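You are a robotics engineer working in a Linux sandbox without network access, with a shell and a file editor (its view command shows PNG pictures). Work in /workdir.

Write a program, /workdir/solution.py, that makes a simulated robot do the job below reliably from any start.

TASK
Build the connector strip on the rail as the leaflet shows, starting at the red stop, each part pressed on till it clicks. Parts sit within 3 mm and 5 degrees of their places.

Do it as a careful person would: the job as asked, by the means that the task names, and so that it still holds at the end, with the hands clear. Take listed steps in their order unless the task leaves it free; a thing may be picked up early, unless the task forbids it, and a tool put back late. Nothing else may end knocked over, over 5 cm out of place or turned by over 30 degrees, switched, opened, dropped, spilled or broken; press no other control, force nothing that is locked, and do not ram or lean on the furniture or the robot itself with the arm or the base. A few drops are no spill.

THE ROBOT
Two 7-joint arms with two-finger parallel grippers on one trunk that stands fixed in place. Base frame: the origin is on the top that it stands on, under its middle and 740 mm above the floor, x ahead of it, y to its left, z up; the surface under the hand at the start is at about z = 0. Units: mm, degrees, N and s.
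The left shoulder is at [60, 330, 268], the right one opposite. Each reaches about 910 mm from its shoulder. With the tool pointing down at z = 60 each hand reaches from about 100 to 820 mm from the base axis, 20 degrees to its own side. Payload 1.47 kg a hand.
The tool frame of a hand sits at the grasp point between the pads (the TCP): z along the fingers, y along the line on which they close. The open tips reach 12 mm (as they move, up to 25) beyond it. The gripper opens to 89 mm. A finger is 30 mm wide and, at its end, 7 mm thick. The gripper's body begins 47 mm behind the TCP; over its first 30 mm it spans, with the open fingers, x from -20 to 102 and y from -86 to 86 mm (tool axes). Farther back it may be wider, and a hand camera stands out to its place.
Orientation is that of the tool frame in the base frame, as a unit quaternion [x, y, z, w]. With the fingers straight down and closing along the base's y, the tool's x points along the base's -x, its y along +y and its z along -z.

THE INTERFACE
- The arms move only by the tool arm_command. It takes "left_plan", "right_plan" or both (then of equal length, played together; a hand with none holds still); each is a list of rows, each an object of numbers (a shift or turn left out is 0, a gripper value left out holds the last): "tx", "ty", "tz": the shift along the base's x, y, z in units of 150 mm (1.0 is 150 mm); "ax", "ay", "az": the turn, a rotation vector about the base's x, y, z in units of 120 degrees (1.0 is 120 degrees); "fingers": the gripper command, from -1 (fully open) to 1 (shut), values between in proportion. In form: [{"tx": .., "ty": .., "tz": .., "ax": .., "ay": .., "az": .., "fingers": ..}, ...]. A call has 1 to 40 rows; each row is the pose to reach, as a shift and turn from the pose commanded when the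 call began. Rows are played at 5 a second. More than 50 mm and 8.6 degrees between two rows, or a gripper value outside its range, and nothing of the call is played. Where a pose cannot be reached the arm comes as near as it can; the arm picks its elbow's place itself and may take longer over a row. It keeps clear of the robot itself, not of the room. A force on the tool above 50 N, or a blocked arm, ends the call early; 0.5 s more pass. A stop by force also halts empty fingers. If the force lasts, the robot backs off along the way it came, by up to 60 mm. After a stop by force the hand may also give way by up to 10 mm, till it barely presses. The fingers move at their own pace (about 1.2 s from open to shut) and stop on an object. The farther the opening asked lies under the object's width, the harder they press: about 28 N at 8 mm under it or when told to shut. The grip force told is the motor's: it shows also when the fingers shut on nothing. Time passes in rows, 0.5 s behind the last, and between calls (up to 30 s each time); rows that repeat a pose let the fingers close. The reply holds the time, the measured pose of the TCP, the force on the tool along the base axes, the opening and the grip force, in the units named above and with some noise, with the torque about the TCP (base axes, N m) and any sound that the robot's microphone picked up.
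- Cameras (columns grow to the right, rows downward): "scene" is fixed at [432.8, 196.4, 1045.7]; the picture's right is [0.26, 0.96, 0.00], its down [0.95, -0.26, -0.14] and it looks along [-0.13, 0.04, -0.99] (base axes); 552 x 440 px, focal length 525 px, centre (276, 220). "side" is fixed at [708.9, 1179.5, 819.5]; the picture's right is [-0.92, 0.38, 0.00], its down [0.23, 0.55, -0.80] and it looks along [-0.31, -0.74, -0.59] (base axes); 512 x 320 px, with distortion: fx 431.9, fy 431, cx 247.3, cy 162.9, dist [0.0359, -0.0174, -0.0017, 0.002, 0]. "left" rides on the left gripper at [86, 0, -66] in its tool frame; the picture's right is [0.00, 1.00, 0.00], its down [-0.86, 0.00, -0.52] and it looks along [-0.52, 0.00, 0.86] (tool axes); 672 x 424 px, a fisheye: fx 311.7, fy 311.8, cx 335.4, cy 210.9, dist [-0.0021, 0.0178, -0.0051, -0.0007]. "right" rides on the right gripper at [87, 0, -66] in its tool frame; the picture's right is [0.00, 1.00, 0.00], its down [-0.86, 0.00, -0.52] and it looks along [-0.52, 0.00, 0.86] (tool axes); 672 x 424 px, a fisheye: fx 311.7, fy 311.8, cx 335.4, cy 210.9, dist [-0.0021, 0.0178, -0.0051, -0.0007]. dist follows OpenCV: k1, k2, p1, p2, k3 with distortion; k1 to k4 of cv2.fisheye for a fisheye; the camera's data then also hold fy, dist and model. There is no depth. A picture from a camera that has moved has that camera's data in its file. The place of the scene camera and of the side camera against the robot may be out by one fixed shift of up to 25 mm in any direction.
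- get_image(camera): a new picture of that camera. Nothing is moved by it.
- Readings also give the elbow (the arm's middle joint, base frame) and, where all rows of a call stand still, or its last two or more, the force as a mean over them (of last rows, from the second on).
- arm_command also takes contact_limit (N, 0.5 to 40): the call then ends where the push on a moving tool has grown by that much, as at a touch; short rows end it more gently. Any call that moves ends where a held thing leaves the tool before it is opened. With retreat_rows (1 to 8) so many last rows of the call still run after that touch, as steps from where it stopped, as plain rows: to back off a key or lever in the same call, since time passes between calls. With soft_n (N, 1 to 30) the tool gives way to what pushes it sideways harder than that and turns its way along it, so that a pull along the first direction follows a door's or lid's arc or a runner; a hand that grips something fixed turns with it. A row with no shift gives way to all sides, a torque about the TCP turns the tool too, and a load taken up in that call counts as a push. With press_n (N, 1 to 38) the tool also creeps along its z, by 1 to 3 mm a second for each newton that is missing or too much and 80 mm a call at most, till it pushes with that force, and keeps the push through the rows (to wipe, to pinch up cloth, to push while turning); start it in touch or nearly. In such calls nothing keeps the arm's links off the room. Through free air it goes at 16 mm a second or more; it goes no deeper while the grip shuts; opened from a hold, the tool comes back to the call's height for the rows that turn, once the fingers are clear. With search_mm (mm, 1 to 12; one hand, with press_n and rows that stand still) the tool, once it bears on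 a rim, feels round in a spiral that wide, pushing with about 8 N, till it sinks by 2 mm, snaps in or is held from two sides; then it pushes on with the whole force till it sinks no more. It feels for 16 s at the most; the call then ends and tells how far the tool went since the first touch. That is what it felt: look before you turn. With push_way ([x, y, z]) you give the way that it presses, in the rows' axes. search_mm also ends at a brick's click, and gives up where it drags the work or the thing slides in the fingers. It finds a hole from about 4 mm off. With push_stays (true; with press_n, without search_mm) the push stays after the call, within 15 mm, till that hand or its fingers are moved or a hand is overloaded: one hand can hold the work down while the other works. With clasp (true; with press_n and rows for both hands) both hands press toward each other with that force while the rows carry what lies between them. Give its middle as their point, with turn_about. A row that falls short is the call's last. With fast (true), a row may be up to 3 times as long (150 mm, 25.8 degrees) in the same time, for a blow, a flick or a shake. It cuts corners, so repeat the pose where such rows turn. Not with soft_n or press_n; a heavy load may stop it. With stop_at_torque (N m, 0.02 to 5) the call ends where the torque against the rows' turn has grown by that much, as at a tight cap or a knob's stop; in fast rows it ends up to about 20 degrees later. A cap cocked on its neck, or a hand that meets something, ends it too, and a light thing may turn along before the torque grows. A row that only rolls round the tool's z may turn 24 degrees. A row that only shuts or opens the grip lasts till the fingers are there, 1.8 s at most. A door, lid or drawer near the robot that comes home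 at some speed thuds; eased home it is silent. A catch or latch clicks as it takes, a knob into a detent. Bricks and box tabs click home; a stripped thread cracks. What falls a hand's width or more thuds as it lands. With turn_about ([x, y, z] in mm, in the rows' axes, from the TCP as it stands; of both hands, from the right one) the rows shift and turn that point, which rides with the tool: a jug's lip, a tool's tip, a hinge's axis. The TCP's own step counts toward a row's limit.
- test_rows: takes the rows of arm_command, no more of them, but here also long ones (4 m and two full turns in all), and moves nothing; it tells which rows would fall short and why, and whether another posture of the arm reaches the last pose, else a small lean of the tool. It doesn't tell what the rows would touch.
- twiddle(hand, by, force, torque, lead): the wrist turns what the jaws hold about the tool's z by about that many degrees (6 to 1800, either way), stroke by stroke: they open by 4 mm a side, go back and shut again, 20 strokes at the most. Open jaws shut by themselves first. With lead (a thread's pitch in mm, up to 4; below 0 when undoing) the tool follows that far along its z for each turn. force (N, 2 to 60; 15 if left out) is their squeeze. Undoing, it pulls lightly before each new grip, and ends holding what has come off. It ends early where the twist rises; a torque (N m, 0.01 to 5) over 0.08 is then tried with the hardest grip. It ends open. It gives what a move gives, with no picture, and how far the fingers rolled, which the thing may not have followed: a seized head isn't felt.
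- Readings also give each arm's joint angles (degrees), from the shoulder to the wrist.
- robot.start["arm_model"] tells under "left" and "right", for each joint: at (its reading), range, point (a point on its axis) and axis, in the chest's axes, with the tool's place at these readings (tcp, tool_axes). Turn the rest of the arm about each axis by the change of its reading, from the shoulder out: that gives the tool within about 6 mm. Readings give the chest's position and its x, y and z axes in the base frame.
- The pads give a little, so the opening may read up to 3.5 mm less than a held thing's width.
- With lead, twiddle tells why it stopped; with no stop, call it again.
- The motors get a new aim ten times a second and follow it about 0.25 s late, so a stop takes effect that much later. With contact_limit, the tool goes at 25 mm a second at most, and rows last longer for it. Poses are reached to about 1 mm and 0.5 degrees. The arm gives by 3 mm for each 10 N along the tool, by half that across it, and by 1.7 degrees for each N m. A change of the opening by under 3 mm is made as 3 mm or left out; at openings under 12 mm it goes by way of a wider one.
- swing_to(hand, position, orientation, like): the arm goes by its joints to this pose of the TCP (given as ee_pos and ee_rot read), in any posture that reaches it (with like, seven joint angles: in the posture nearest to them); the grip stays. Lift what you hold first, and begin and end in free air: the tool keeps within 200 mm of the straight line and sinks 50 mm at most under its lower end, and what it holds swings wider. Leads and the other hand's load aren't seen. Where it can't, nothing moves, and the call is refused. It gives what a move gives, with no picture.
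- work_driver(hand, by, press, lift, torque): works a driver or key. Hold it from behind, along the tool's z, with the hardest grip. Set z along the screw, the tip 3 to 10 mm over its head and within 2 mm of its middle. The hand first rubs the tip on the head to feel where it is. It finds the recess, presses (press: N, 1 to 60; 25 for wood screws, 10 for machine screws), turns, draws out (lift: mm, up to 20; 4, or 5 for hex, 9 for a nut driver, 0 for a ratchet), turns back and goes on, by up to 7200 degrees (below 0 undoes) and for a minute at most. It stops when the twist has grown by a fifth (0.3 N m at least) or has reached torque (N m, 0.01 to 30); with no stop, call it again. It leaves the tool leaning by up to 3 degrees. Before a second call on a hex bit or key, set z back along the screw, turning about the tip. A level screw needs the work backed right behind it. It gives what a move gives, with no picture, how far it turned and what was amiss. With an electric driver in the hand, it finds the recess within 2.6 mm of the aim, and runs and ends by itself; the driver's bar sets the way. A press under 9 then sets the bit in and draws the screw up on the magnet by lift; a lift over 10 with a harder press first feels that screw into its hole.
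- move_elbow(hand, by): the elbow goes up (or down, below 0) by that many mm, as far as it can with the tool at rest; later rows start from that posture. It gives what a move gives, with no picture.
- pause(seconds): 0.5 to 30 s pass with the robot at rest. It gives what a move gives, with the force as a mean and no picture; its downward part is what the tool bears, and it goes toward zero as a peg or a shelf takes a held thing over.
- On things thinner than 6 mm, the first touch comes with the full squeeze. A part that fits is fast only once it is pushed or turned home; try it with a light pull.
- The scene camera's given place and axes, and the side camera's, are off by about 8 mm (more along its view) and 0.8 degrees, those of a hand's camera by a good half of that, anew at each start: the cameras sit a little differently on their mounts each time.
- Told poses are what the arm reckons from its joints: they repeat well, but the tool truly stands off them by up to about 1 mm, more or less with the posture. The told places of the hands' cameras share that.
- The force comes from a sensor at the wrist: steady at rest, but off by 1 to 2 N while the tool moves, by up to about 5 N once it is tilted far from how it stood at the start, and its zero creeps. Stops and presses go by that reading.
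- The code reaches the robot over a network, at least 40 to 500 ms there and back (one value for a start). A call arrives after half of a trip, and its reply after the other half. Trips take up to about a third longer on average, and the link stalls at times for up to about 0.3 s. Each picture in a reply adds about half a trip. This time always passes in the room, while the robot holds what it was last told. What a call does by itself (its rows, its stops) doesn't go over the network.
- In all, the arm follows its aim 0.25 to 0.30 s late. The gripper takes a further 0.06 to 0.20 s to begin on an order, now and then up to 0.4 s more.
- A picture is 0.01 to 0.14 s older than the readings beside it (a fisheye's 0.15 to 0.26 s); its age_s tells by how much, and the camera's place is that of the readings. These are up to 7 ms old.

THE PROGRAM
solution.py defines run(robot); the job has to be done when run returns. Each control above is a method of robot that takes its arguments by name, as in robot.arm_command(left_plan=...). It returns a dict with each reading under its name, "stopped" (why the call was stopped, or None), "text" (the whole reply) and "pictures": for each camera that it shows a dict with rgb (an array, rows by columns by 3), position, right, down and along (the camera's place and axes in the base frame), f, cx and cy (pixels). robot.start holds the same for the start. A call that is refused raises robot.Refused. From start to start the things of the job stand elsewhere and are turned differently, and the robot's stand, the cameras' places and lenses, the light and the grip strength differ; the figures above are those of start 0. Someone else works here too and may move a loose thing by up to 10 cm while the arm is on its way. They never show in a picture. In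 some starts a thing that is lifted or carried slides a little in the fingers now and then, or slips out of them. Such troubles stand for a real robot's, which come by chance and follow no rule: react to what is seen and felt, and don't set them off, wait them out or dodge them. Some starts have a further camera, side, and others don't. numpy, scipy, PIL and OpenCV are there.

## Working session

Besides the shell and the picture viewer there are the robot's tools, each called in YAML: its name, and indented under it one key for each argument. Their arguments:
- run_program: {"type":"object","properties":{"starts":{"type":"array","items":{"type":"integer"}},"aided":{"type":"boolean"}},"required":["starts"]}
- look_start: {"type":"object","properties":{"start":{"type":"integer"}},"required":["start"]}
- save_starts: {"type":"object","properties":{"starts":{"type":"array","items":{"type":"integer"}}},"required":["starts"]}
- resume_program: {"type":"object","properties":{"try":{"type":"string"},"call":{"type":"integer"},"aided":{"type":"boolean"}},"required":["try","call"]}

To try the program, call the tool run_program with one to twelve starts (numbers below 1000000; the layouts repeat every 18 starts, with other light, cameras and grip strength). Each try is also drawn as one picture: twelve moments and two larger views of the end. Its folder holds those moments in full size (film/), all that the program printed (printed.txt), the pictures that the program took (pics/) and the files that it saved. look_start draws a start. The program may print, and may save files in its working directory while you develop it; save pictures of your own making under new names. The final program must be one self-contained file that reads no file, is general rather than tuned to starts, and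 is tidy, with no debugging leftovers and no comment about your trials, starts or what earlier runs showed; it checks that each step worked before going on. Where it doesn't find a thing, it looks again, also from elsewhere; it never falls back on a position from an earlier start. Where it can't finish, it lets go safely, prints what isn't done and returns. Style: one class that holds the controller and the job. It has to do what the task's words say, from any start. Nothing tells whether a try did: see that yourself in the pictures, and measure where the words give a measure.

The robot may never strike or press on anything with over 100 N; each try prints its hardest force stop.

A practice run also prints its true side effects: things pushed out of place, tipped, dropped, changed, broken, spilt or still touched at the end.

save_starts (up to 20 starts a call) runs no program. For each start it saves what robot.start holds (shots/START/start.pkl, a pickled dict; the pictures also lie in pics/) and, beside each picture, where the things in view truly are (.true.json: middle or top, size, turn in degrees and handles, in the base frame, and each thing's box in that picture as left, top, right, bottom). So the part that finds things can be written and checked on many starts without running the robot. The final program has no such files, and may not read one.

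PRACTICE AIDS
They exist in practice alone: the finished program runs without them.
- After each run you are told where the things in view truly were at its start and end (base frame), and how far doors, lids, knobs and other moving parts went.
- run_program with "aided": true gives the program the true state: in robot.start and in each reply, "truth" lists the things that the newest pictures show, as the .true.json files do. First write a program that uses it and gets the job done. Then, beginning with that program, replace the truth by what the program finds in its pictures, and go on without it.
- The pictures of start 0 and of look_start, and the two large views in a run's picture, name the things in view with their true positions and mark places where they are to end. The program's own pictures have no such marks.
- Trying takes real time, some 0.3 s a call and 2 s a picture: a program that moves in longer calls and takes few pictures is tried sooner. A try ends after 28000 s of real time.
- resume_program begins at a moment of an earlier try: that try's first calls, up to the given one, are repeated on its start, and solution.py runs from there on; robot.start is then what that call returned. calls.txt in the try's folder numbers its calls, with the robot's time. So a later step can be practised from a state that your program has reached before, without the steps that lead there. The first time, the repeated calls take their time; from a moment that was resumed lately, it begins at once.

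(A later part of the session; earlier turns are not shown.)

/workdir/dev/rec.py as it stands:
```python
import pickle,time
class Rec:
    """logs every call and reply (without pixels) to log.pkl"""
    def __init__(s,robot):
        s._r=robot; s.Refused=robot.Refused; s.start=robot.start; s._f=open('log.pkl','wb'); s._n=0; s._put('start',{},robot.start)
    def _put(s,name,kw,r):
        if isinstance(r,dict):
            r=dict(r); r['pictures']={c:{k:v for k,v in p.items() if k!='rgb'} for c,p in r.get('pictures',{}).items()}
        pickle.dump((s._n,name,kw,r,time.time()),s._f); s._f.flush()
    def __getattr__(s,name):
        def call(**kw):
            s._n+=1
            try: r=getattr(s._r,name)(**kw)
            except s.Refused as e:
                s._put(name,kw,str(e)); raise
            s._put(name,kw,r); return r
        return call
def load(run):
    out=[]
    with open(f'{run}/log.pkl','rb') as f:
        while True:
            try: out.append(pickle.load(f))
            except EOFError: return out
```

```bash
cd /workdir && ls && wc -l src/*.py && cat solution.py && cat dev/dbg.py && cat src/10_head.py
```

```text
__pycache__
dev
main.py
pics
runs
shots
solution.py
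src
start0
tmp
   300 src/10_head.py
   538 src/20_vision.py
    74 src/25_grips.py
   368 src/30_class.py
   397 src/35_look.py
   113 src/40_grasp.py
   440 src/50_handle.py
  2230 total
import sys; sys.path[:0]=['/workdir/dev']
from dbg import *
def run(robot): Dbg(robot).go()
"""development wrapper: logs calls, prints a trace, and draws what was found"""
import sys,time,pickle; sys.path[:0]=['/workdir','/workdir/dev']
import main; from main import *
from rec import Rec
np.set_printoptions(precision=2,suppress=True,linewidth=190)
import builtins
_out=[]
def print(*a,**k):
    if not _out: _out.append(open('trace.txt','w'))
    builtins.print(*a,file=_out[0],flush=True)
def P(T):
    return '%s rv%s'%(np.round(T[:3,3],1),np.round(Rotation.from_matrix(T[:3,:3]).as_rotvec(degrees=True),1))
def extra(r):
    return [l for l in r['text'].split('\n') if not l.startswith(('left_','right_','chest','time_s','stops so far','left joints','right joints'))]
class Dbg(StripBuilder):
    def __init__(s,robot): super().__init__(Rec(robot)); s.t0=time.time(); s.base=0
    def say(s,*a): print('[%d t%.0f r%.0f]'%(s.robot._n+s.base,s.now['time_s'],time.time()-s.t0),*a)
    def act(s,control,**kw):
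        if s.now['time_s']>s.BUDGET: raise KeyboardInterrupt
        try: return super().act(control,**kw)
        finally:
            e=[l[:110] for l in extra(s.now) if 'changed by as much' not in l]
            if e: s.say(control,e)
    def picture(s,camera,picture=None,backdrop=None):
        CALL[0]=s.robot._n+s.base
        if picture is None:
            r=s.robot.get_image(camera=camera); picture=r['pictures'][camera]; TRUTH[:]=r.get('truth') or []
        v=super().picture(camera,picture,backdrop)
        if backdrop is not None: s.say('   subtracted; eye off by',(v.pose[:3,3]-backdrop.pose[:3,3]).round(1))
        return v
    def st(s,h,tag=''):
        Ri=np.linalg.inv(s.rail); p=Ri@s.pose(h)@(s.held.pose if s.held else np.eye(4))
        s.say(tag,'at',p[:3,3].round(1),'F',(Ri[:3,:3]@s.force(h)).round(1),'T',(Ri[:3,:3]@np.array(s.now[h+'_torque'])).round(2))
    def drive(s,h,*a,**k):
        r=super().drive(h,*a,**k); f=sys._getframe(1).f_code.co_name
        if f in s.TRACE: s.st(h,'   '+f)
        return r
    TRACE=('press','enter_rail','enter_slot')
    def carry_out(s,part,options):
        s.dump(options=options)
        if options:
            o=options[0]; t=o.put.target; tl=lambda G:np.degrees(np.arccos(np.clip(-G[2,2],-1,1)))
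            s.say('STEP',s.done,part.kind,'seat' if t.then is None else 'stand' if t.then.then is None else 'lay',o.pick.hand,'%.0f>%.0f'%(tl(o.pick.pose),tl(o.put.pose)),middle_of(part).round(),o.put.place[:3,3].round())
        return super().carry_out(part,options)
    def inspect(s,part,kinds):
        s.dump(part=part,kinds=kinds); s.say('NOTE inspect',part.kind,middle_of(part).round(),'mark %.2f'%part.mark); super().inspect(part,kinds)
    def rescue(s,part):
        s.dump(part=part); s.say('NOTE rescue',part.kind,middle_of(part).round(),'up',part.pose[2,:3].round(2)); return super().rescue(part)
    def press_on_top(s,step):
        r=super().press_on_top(step); s.say('NOTE press_on_top',step,r); return r
    def calibrate(s,h):
        super().calibrate(h)
        V=[Record(**{k:(x.astype(np.uint8) if k=='rgb' else x) for k,x in vars(v).items() if k not in('shares','screens')}) for v in LASTCAL[0]]
        if SAVECAL: pickle.dump(dict(views=V,mount=s.mounts[h],rail=s.rail_by_hand[h],tool=s.pose(h),opening=s.opening(h)),open('cal_%s.pkl'%h,'wb'))
        pickle.dump({k:[(j,Record(**{**vars(v),'shares':None,'screens':None,'rgb':v.rgb.astype(np.uint8)})) for j,v in B] for k,B in s.backdrops.items()},open('backdrops.pkl','wb'))
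        s.say(len(V),'calibrated',h,P(s.mounts[h]),'rail',P(s.rail_by_hand[h]))
    def forget(s,p):
        f=sys._getframe(1).f_code.co_name
        if f not in('pick','inspect'): s.say('   forget',f,p.kind,middle_of(p).round())
        super().forget(p)
    def record(s,p):
        old=[q for q in s.loose if q.kind==p.kind and np.linalg.norm(middle_of(q)-middle_of(p))<4]
        if s.surveyed and not old: s.say('   record',p.kind,middle_of(p).round(),'mark %.2f reach %.0f'%(p.mark,p.reach))
        super().record(p)
    def measure_held(s,h,v):
        a=s.held.pose; r=super().measure_held(h,v)
        if r: s.say('   SLID',P(s.held.pose@np.linalg.inv(a)))
        return r
    def report(s,e):
        s.say('SETBACK',e); s.dump(); s.nset=getattr(s,'nset',0)+1
        s.last=getattr(s,'last',[])+[(s.done,str(e))]
        if s.nset>=s.LIMIT or s.last[-3:]==s.last[-1:]*3 and 'slipped' not in str(e): raise KeyboardInterrupt
    LIMIT=30; BUDGET=3200
    def search_rail(s):
        if s.wanted(): s.dump(); s.say('NOTE search_rail',s.wanted())
        super().search_rail()
    def doubts(s):
        r=super().doubts(); s.say('NOTE doubts',r); return r
    def go(s):
        try: s.build()
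        except (Exception,KeyboardInterrupt):
            import traceback; print(traceback.format_exc()[-1500:]); s.dump()
        s.say('END',s.done); builtins.print('END',s.done,'setbacks',getattr(s,'nset',0))
    def show(s):
        for p in s.loose: s.say('  ',p.kind,middle_of(p).round(1),'u',p.pose[:3,2].round(2),'mark %.2f reach %.0f'%(p.mark,p.reach))
    def dump(s,name=None,**more):
        name='state_%03d'%(s.robot._n+s.base); pass
        pickle.dump({**{k:v for k,v in s.__dict__.items() if k not in('robot','now','base','t0','backdrops')},**more},open(name+'.pkl','wb'))
_adj=main.adjust_mount
def adj(*a):
    r=_adj(*a); LASTCAL[:]=[a[0],a[1]]; return r
LASTCAL=[]
main.adjust_mount=adj
_loc=main.locate
def loc(v,g,a,sp,r):
    o=_loc(v,g,a,sp,r)
    if sp[0]>25: print('   locate',sp,P(o[0]),'%.2f'%o[1])
    return o
main.locate=loc
_fit=main.fit
SAVECAL=0; FITLOG=[]; VERB=0; TRUTH=[]
def fit_(views,kind,pose,freedom,axes=np.eye(4),reach=6.0):
    o=_fit(views,kind,pose,freedom,axes,reach)
    if sys._getframe(1).f_code.co_name not in('match_blob','match_windows') and sys._getframe(2).f_code.co_name!='measure_held':
        v=views[0]; im=cv2.resize(np.clip(v.rgb,0,255).astype(np.uint8)[:,:,::-1],None,fx=3,fy=3,interpolation=cv2.INTER_CUBIC)
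        for T,c in((pose,(0,255,255)),(o[0],(255,0,255))):
            px=project(v,carry(T,outline(v,kind,T)[0]))
            for p in px: cv2.circle(im,tuple(np.rint(p*3+1).astype(int).tolist()),1,c,-1)
        c=(project(v,carry(o[0],(0,0,SHAPES[kind].height/2)))*3).astype(int); r=300
        im=cv2.copyMakeBorder(im,r,r,r,r,0); c=np.clip(c,0,np.array(im.shape[1::-1])-2*r)
        n=len(FITLOG); FITLOG.append(0); cv2.imwrite('fit%03d.jpg'%n,im[c[1]:c[1]+2*r,c[0]:c[0]+2*r])
        d=np.linalg.inv(pose)@o[0]; mid=np.array([0,0,SHAPES[kind].height/2])
        err=''
        if TRUTH:
            m=carry(o[0],mid); t=min(TRUTH,key=lambda t:np.linalg.norm(np.array(t['centre'])-m)); err='err %s was %s'%((o[0][:3,:3].T@(m-t['centre'])).round(1),(o[0][:3,:3].T@(carry(pose,mid)-t['centre'])).round(1))
        if (kind[0]=='t' or sys._getframe(1).f_code.co_name[0]!='<') and (o[1]<0.7 or np.linalg.norm(carry(d,mid)-mid)>1.5 or VERB or err): print('   fit%03d'%n,err,sys._getframe(1).f_code.co_name,kind,'d',(carry(d,mid)-mid).round(1),'rv',Rotation.from_matrix(d[:3,:3]).as_rotvec(degrees=True).round(1),'sup %.2f'%o[1])
    return o
main.fit=fit_
_mw=main.match_windows
def mw(W,kinds,g,r):
    o=_mw(W,kinds,g,r); err=''; m=middle_of(o); ims=[]
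    if TRUTH: err='err %s'%(m-min(TRUTH,key=lambda t:np.linalg.norm(np.array(t['centre'])-m))['centre']).round(1)
    for w in W:
        v=w.view; im=np.clip(v.rgb,0,255).astype(np.uint8)[:,:,::-1]; im=cv2.resize(im,None,fx=2,fy=2)
        for p in project(v,carry(o.pose,outline(v,o.kind,o.pose)[0])): cv2.circle(im,tuple(np.rint(p*2).astype(int).tolist()),1,(255,0,255),-1)
        c=np.clip((project(v,m)*2).astype(int),0,np.array(im.shape[1::-1])); im=cv2.copyMakeBorder(im,150,150,150,150,0); ims.append(im[c[1]:c[1]+300,c[0]:c[0]+300])
    n=len(FITLOG); FITLOG.append(0); cv2.imwrite('fit%03d.jpg'%n,np.hstack(ims))
    print('[%d] inspected fit%03d'%(CALL[0],n),o.kind,m.round(1),'up',o.pose[2,:3].round(2),'mark %.2f'%o.mark,err); return o
main.match_windows=mw; CALL=[0]
def restore(b,f,call):
    d=pickle.load(open(f,'rb')); d.pop('t0',0); b.__dict__.update(d); b.base=call

class Chaos(Dbg):
    """practice only: opens the fingers on purpose now and then, to exercise the recovery"""
    CHANCE=0.25; MOST=9
    def drop(s,h,where,weight=1):
        rng=s.__dict__.setdefault('rng',np.random.default_rng(int(abs(s.robot.start['left_ee_pos'][0])*10)))
        if s.held is None or getattr(s,'drops',0)>=s.MOST*(s.done+2)/14 or rng.uniform()>s.CHANCE*weight: return
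        s.drops=getattr(s,'drops',0)+1; s.say('NOTE drop',where,s.held.kind,s.tips(h)[:3,3].round())
        w,s.held=s.held.width,None; s.set_fingers(h,w+14); raise Setback('slipped on purpose')
    def deliver(s,st):
        r=super().deliver(st); near=distance(st.place[:3,3],s.jigs())<10
        s.drop(st.hand,'over the place',1.2 if near else 0.1); return r
    def pick(s,part,st):
        r=super().pick(part,st)
        if r and distance(middle_of(part),s.jigs())<45:
            s.drop(st.hand,'after the lift',2.5 if part.kind=='partition plate' else 1)
        return r

class Rain(Dbg):
    """practice only: lets parts fall over the rail, to exercise the search there"""
    BUDGET=2400
    def deliver(s,st):
        r=super().deliver(st); h=st.hand
        rng=s.__dict__.setdefault('rng',np.random.default_rng(int(abs(s.robot.start['left_ee_pos'][0])*10)))
        seen=s.__dict__.setdefault('seen',[])
        if distance(st.place[:3,3],s.jigs()[:2])<45 and not st.spare and seen.count(s.done)<1 and rng.uniform()<0.8:
            seen.append(s.done); s.drive(h,s.rail[:3,:3]@rng.uniform((-12,-15,0),(30,15,25)))
            s.say('NOTE drop',s.held.kind,s.tips(h)[:3,3].round())
            w,s.held=s.held.width,None; s.set_fingers(h,w+14); raise Setback('slipped on purpose')
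        return r
"""Builds the connector strip of the leaflet on the mounting rail.

Lengths are in mm and poses are 4 x 4 matrices. The rail's frame has x along the rail, away
from the red stop, and z up from the bench. A part's frame has x across its width, y through
its thickness and z up from the tips of its feet or pins.
"""
import itertools
from types import SimpleNamespace as Record

import cv2
import numpy as np
from scipy.optimize import least_squares
from scipy.spatial.transform import Rotation

HANDS = ("left", "right")
FULL_OPENING = 88.8
UP = np.array([0.0, 0.0, 1.0])
HOVER = 75  # the hand comes to every grip from so far above it
GAPE = 12  # the fingers open so much wider than the part
SHORT_OF_SLOT = 6  # a part is let go so far above its rest in the holder
STIFFNESS = np.array([6.7, 6.7, 3.0])  # N for each mm that the upright tool gives
HARDEST_PRESS = 47  # N
PATIENCE = 24  # moves and setbacks for one step
TIME_LIMIT = 7000  # s

# Balls round the right arm standing straight up: link, place from the shoulder, radius.
ARM_BALLS = np.array([
    (1, 0, 0, -60, 56), (1, 0, 0, 0, 60), (2, 0, 60, 0, 62), (2, 0, 60, 60, 60),
    (2, 0, 48, 115, 58), (2, 0, 10, 160, 58), (3, 0, 0, 205, 55), (3, 22, 0, 252, 56),
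    (3, 52, 5, 293, 58), (4, 52, -58, 293, 58), (4, 20, -58, 338, 56), (4, -18, -42, 385, 56),
    (4, -25, 0, 425, 50), (5, -25, 0, 475, 47), (5, -25, -18, 525, 48), (5, -25, -58, 575, 48),
    (5, -25, -62, 635, 52), (6, -25, 0, 635, 52), (6, -62, 0, 640, 50), (6, -101, 0, 640, 52),
    (6, -101, 0, 690, 48), (6, -101, 0, 730, 46)], float)
# Balls round the gripper's body and its camera, in the tool frame.
BODY_BALLS = np.array([
    (0, -20, -120, 43), (0, 20, -120, 43), (0, -32, -90, 32), (0, 0, -90, 34), (0, 32, -90, 32),
    (0, -43, -64, 23), (0, -14, -64, 23), (0, 14, -64, 23), (0, 43, -64, 23),
    (-14, -47, -54, 8), (-14, 47, -54, 8), (14, -47, -54, 8), (14, 47, -54, 8),
    (-49, -9, -86, 7.5), (-49, 9, -86, 7.5), (-35, 0, -104, 22),
    (88, 0, -70, 27), (66, 0, -98, 18), (46, 0, -122, 18)], float)
# Edges of a wide open finger that the hand's camera sees: both ends, and the way out of it.
FINGER_EDGES = np.array([((15, 46.4, 10.7), (15, 49, 10.7), (0, 0, 1)),
                         ((-11, 45.1, 12.1), (11, 45.1, 12.1), (0, -1, 0)),
                         ((-15, 44.7, 8), (-15, 44.7, -16), (0, -1, 0)),
                         ((15, 51.9, 8), (15, 51.9, -4), (0, 1, 0))])
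JOINT_ROOM = np.radians([[-166, 166], [-106, 108], [-150, 150], [10, 173], [-160, 160],
                         [-86, 166], [-159, 159]])
TUCKS = ((-45, 131), (-30, 112), (-10, 100), (10, 85))  # shoulder's lean and elbow's bend
JOINT_SWEEP = np.array([40, 40, 25, 30, 18, 18, 8])  # checks for each radian of a joint's turn


def mirrored(x0, x1, thickness, z0, z1):
    """Two boxes (x0, x1, y0, y1, z0, z1), one on each side of a part's middle."""
    half = thickness / 2
    return [(x0, x1, -half, half, z0, z1), (-x1, -x0, -half, half, z0, z1)]


def centred(width, thickness, z0, z1):
    """One box on a part's middle."""
    return [(-width / 2, width / 2, -thickness / 2, thickness / 2, z0, z1)]


def shape(colour, boxes, slot=None):
    """A kind of part; its first box is its body. Some have a slot in the holder: its middle
    along the holder, its length and width, and the part's turn and height in it."""
    boxes = np.array(boxes, float)
    return Record(colour=colour, boxes=boxes, slot=slot, width=2 * boxes[:, 1].max(),
                  thickness=2 * boxes[:, 3].max(), height=boxes[:, 5].max())


TERMINAL = centred(54, 15, 9, 34.3) + centred(34, 15, 34.3, 51) + mirrored(17.9, 27, 15, 0, 9)
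CLAMP = centred(50, 12, 9, 28) + centred(34, 12, 28, 44) + mirrored(17.9, 25, 12, 0, 9)
PARTITION = centred(56, 4, 9, 61) + mirrored(17.9, 28, 4, 0, 9)
LONG_BRIDGE = centred(42.8, 8, 12, 27) + centred(5, 3, 0, 12) + mirrored(12.9, 17.9, 3, 0, 12)
SHORT_BRIDGE = centred(27.4, 8, 12, 27) + mirrored(5.2, 10.2, 3, 0, 12)
TAG = centred(30, 11, 12, 30) + centred(3, 5, 0, 12)
SHAPES = {
    "end clamp": shape("black", CLAMP),
    "phase terminal": shape("pale", TERMINAL),
    "neutral terminal": shape("blue", TERMINAL),
    "earth terminal": shape("green", TERMINAL),
    "partition plate": shape("orange", PARTITION, (-85.8, 5.6, 57.6, -90, 3.5)),
    "red bridge": shape("red", LONG_BRIDGE, (-30.3, 37.4, 4.6, 0, 5.5)),
    "blue bridge": shape("blue", SHORT_BRIDGE, (36.3, 22, 4.6, 0, 5.5)),
    "marker tag": shape("pale", TAG, (88.8, 6.6, 4.6, -90, 5.2)),
    "tag's top": shape("pale", centred(30, 11, 29.8, 30)),  # all that shows of it on the holder
}

# The leaflet's steps: kind, middle along the rail, height of its lowest tips when it is home.
STEPS = [
    ("end clamp", -63.8, 19), ("phase terminal", -49.9, 19), ("phase terminal", -34.5, 19),
    ("phase terminal", -19.1, 19), ("partition plate", -9.2, 19),
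    ("neutral terminal", 0.7, 19), ("neutral terminal", 16.1, 19), ("earth terminal", 31.5, 19),
    ("earth terminal", 46.9, 19), ("end clamp", 60.8, 19), ("red bridge", -34.5, 58.4),
    ("blue bridge", 8.4, 58.4), ("marker tag", 60.8, 51.4)]

# The fixtures, as boxes in their own frames.
PLATE = (-110, 110, -45.8, 40.2, 0, 6)
RAIL = (-70, 92, -17.5, 17.5, 6, 26)
SCALE = (-82, 82, -45.8, -24, 0, 6.5)  # the white strip on the plate
STOP = (-85, -70, -22, 22, 6, 37)
PLATE_SCREWS = np.array([(x, y, 9.0) for x in (-100.2, 100.2) for y in (-35.3, 29.7)])
HOLDER = (-101, 101, -34.5, 34.5, 0, 17.5)
HOLDER_LUGS = (-114, 114, -9, 9, 0, 5)
SLOT_MOUTH = 16.3  # the height at which the holder's slots show dark
LEAFLET = (-214, 214, -4, 190, -150, 304)  # leaning back about its front edge
LEAFLET_LEAN = 28
# In the rail's frame: the bench top's edges, and the wall, the rack and the next bench.
BENCH = (-600, 590, -310, 490)
SURROUNDINGS = [(-3000, 3000, 470, 3000, 0, 2000), (-3000, -640, 40, 3000, 0, 2000),
                (610, 3000, 335, 3000, 0, 2000), (680, 3000, -300, 3000, 0, 280)]


def shift(x, y=0.0, z=0.0):
    pose = np.eye(4)
    pose[:3, 3] = x if np.ndim(x) else (x, y, z)
    return pose


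def turn(axis, degrees):
    """A turn about "x", "y", "z" or a unit vector."""
    axis = np.eye(3)["xyz".index(axis)] if isinstance(axis, str) else np.asarray(axis)
    pose = np.eye(4)
    pose[:3, :3] = rotations(axis, np.radians(degrees))
    return pose


def rotations(axis, angles):
    cross = np.array([[0, -axis[2], axis[1]], [axis[2], 0, -axis[0]], [-axis[1], axis[0], 0]])
    angles = np.asarray(angles)[..., None, None]
    return np.eye(3) + np.sin(angles) * cross + (1 - np.cos(angles)) * (cross @ cross)


def frame(x, z, origin=(0, 0, 0)):
    pose = shift(np.asarray(origin, float))
    pose[:3, :3] = np.column_stack([x, np.cross(z, x), z])
    return pose


def carry(pose, points):
    """Points of a frame, or of a stack of frames, in the frame that holds it."""
    points = np.asarray(points, float)
    moved = points @ np.swapaxes(pose[..., :3, :3], -1, -2)
    return moved + (pose[..., :3, 3] if pose.ndim == 2 else pose[..., None, :3, 3])


def difference(start, goal):
    """The shift and the rotation vector (degrees) from one pose to another."""
    rotation = Rotation.from_matrix(goal[:3, :3] @ start[:3, :3].T)
    return goal[:3, 3] - start[:3, 3], rotation.as_rotvec(degrees=True)


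def corners(boxes):
    boxes = np.reshape(boxes, (-1, 3, 2))
    picks = np.array(list(itertools.product((0, 1), repeat=3)))
    return boxes[:, np.arange(3), picks]


def solids(boxes, pose=np.eye(4), radius=0.0):
    """Rounded boxes as rows: the map into each box (12), its half sizes (3) and the radius."""
    boxes = np.reshape(boxes, (-1, 3, 2)).astype(float)
    maps = np.tile(np.linalg.inv(pose)[:3], (len(boxes), 1, 1))
    maps[:, :, 3] -= boxes.mean(2)
    return np.column_stack([maps.reshape(-1, 12), np.ptp(boxes, axis=2) / 2,
                            np.broadcast_to(radius, len(boxes))]).astype(np.float32)


NOTHING = solids(np.zeros((0, 6)))


def distance(points, things):
    """From each point to the nearest of the solids; below zero inside of one."""
    flat = points.reshape(-1, 3).astype(np.float32)
    result = np.empty(len(flat), np.float32)
    for at in range(0, len(flat), 4096):
        chunk = flat[at:at + 4096].T
        out = [np.abs(things[:, 4 * i:4 * i + 3] @ chunk + things[:, 4 * i + 3, None])
               - things[:, 12 + i, None] for i in range(3)]
        inside = np.minimum(np.maximum(np.maximum(out[0], out[1]), out[2]), 0)
        outside = np.sqrt(sum(np.maximum(side, 0) ** 2 for side in out))
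        result[at:at + 4096] = (outside + inside - things[:, 15, None]).min(0)
    return result.reshape(points.shape[:-1])


def tip_reach(opening):
    """How far the finger tips stand out beyond the TCP."""
    return np.sqrt(55.0 ** 2 - (opening / 2 - 9) ** 2) - 30


def finger_balls(opening):
    """Balls (x, y, z, radius) that fill both fingers, in the tool frame."""
    balls = [(x, 3.5, z, 3.5) for x in (-11.5, -4, 4, 11.5) for z in (-3.5, -10.5, -17.5)]
    balls += [(x, y, z, 0) for x in (-15, 0, 15) for y, z in ((0, 0), (7, 0), (0, -12), (9, -20))]
    balls += [(x, 8, z, 9) for x in (-7, 7) for z in (-30, -42)]
    balls += [(0, 16, -58, 18), (0, 24, -76, 19)]
    balls = np.array(balls, float) + (0, opening / 2, tip_reach(opening), 0)
    return np.vstack([balls, balls * (1, -1, 1, 1)])


def make_arm(model, chest, side):
    """An arm's joint axes, tool and balls with all joints at zero; side is 1 for the right."""
    points = np.array(model["point"], float) + chest
    axes = np.array(model["axis"], float)
    axes /= np.linalg.norm(axes, axis=1)[:, None]
    tool = shift(np.array(model["tcp"]) + chest)
    tool[:3, :3] = Rotation.from_matrix(np.transpose(model["tool_axes"])).as_matrix()
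    for joint, angle in enumerate(model["at"]):
        back = shift(points[joint]) @ turn(axes[joint], -angle) @ shift(-points[joint])
        points[joint + 1:] = carry(back, points[joint + 1:])
        axes[joint + 1:] = axes[joint + 1:] @ back[:3, :3].T
        tool = back @ tool
    return Record(points=points, axes=axes, tool=tool, shoulder=points[0],
                  balls=points[0] + ARM_BALLS[:, 1:4] * (1, side, 1))


def link_poses(arm, joints):
    """For rows of joint angles (radians): how each of the seven links has moved from zero."""
    joints = np.atleast_2d(joints)
    poses = np.tile(np.eye(4), (len(joints), 7, 1, 1))
    for joint in range(7):
        rotation = rotations(arm.axes[joint], joints[:, joint])
        poses[:, joint, :3, :3] = rotation
        poses[:, joint, :3, 3] = arm.points[joint] - rotation @ arm.points[joint]
        if joint:
            poses[:, joint] = poses[:, joint - 1] @ poses[:, joint]
    return poses


def tool_poses(arm, joints):
    return link_poses(arm, joints)[:, 6] @ arm.tool


def solve_joints(arm, goals, joints, weights=np.ones(7), rounds=14):
    """Least joint motion from the given rows to the goals, and whether each got there."""
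    joints = np.array(np.atleast_2d(joints))
    goals = np.broadcast_to(goals, (len(joints), 4, 4))
    reached, rows = np.zeros(len(joints), bool), np.arange(len(joints))
    for _ in range(rounds):
        links = link_poses(arm, joints[rows])
        tool, goal = links[:, 6] @ arm.tool, goals[rows]
        twist = np.cross(tool[:, :3, :3], goal[:, :3, :3], axis=-2).sum(-1) / 2
        error = np.hstack([(goal[:, :3, 3] - tool[:, :3, 3]) / 300, twist])
        size = np.linalg.norm(error, axis=1)
        reached[rows] = (size < 1e-3) & ((tool[:, :3, :3] * goal[:, :3, :3]).sum((1, 2)) > 2)
        rows, links, tool, error, size = (a[size > 2e-4] for a in (rows, links, tool, error, size))
        if not len(rows):
            break
        axes = np.einsum("njab,jb->nja", links[..., :3, :3], arm.axes)
        points = np.einsum("njab,jb->nja", links[..., :3, :3], arm.points) + links[..., :3, 3]
        levers = np.cross(axes, tool[:, None, :3, 3] - points) / 300
        columns = np.concatenate([levers, axes], 2) * weights[:, None]
        normal = np.swapaxes(columns, 1, 2) @ columns + 2e-4 * np.eye(6)
        error *= np.minimum(1, 0.35 / size)[:, None]
        joints[rows] += weights * (columns @ np.linalg.solve(normal, error[..., None]))[..., 0]
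    return joints, reached


def postures(arm, goals, swivels):
    """Joint rows that reach the goals, by swivel (third joint) and wrist side; and their goals."""
    index, swivel, wrist = (a.ravel() for a in np.meshgrid(
        np.arange(len(goals)), np.radians(swivels), (1, -1), indexing="ij"))
    goals, side = goals[index], arm.axes[0, 2]
    out = goals[:, :3, 3] - 246 * goals[:, :3, 2] - arm.shoulder
    level = np.maximum(np.hypot(out[:, 0], out[:, 1]) - 50 * np.abs(goals[:, 2, 2]), 60)
    span = np.clip(np.hypot(level, out[:, 2]), 130, 635)
    upper, fore = 297.7, 351.2
    joints = np.zeros((len(goals), 7))
    joints[:, 1] = (np.arctan2(level, out[:, 2]) - 0.177
                    - np.arccos((upper ** 2 + span ** 2 - fore ** 2) / (2 * upper * span)))
    joints[:, 2] = swivel
    joints[:, 3] = 0.4 + np.arccos((span ** 2 - upper ** 2 - fore ** 2) / (2 * upper * fore))
    centre = carry(link_poses(arm, joints)[:, 3], arm.points[5:6])[:, 0] - arm.shoulder
    joints[:, 0] = side * (np.arctan2(out[:, 1], out[:, 0]) - np.arctan2(centre[:, 1], centre[:, 0]))
    rest = np.swapaxes(link_poses(arm, joints)[:, 3, :3, :3], 1, 2) @ goals[:, :3, :3] @ arm.tool[:3, :3].T
    joints[:, 4] = side * np.arctan2(wrist * rest[:, 1, 2], wrist * rest[:, 0, 2])
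    joints[:, 5] = arm.axes[5, 1] * wrist * np.arccos(np.clip(rest[:, 2, 2], -1, 1))
    joints[:, 6] = side * np.arctan2(wrist * rest[:, 2, 1], -wrist * rest[:, 2, 0])
    keep = (np.linalg.norm(out, axis=1) < 740) & (joints[:, 5] > JOINT_ROOM[5, 0] - 0.4)
    joints, reached = solve_joints(arm, goals[keep], joints[keep], np.array([1, 1, 0, 1, 1, 1, 1.0]))
    joints = (joints + np.pi) % (2 * np.pi) - np.pi
    reached &= within_limits(joints)
    return joints[reached], index[keep][reached]


def within_limits(joints):
    """Whether the joints have room; a wrist bent backward on a folded arm meets the shoulder."""
    cramped = (joints[:, 3] > 2.4) & (joints[:, 5] < 0)
    return ((joints > JOINT_ROOM[:, 0]) & (joints < JOINT_ROOM[:, 1])).all(1) & ~cramped


def is_among(joints, rows):
    """For each row of joints: whether one of the last of some other rows is like it."""
    return (np.abs(np.reshape(rows[-12:], (-1, 1, 7)) - joints).max(2) < 0.12).any(0)


def faces_forward(arm, joints):
    """Whether the wrist is well ahead of the shoulder, the way that the first joint faces."""
    links = link_poses(arm, joints * (0, 1, 1, 1, 1, 1, 1))
    ahead, aside, _ = (carry(links[:, 4], arm.points[5:6])[:, 0] - arm.shoulder).T
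    return (ahead > 100) & (np.abs(aside) < 1.5 * ahead) & (joints[:, 1] > -0.8)
```

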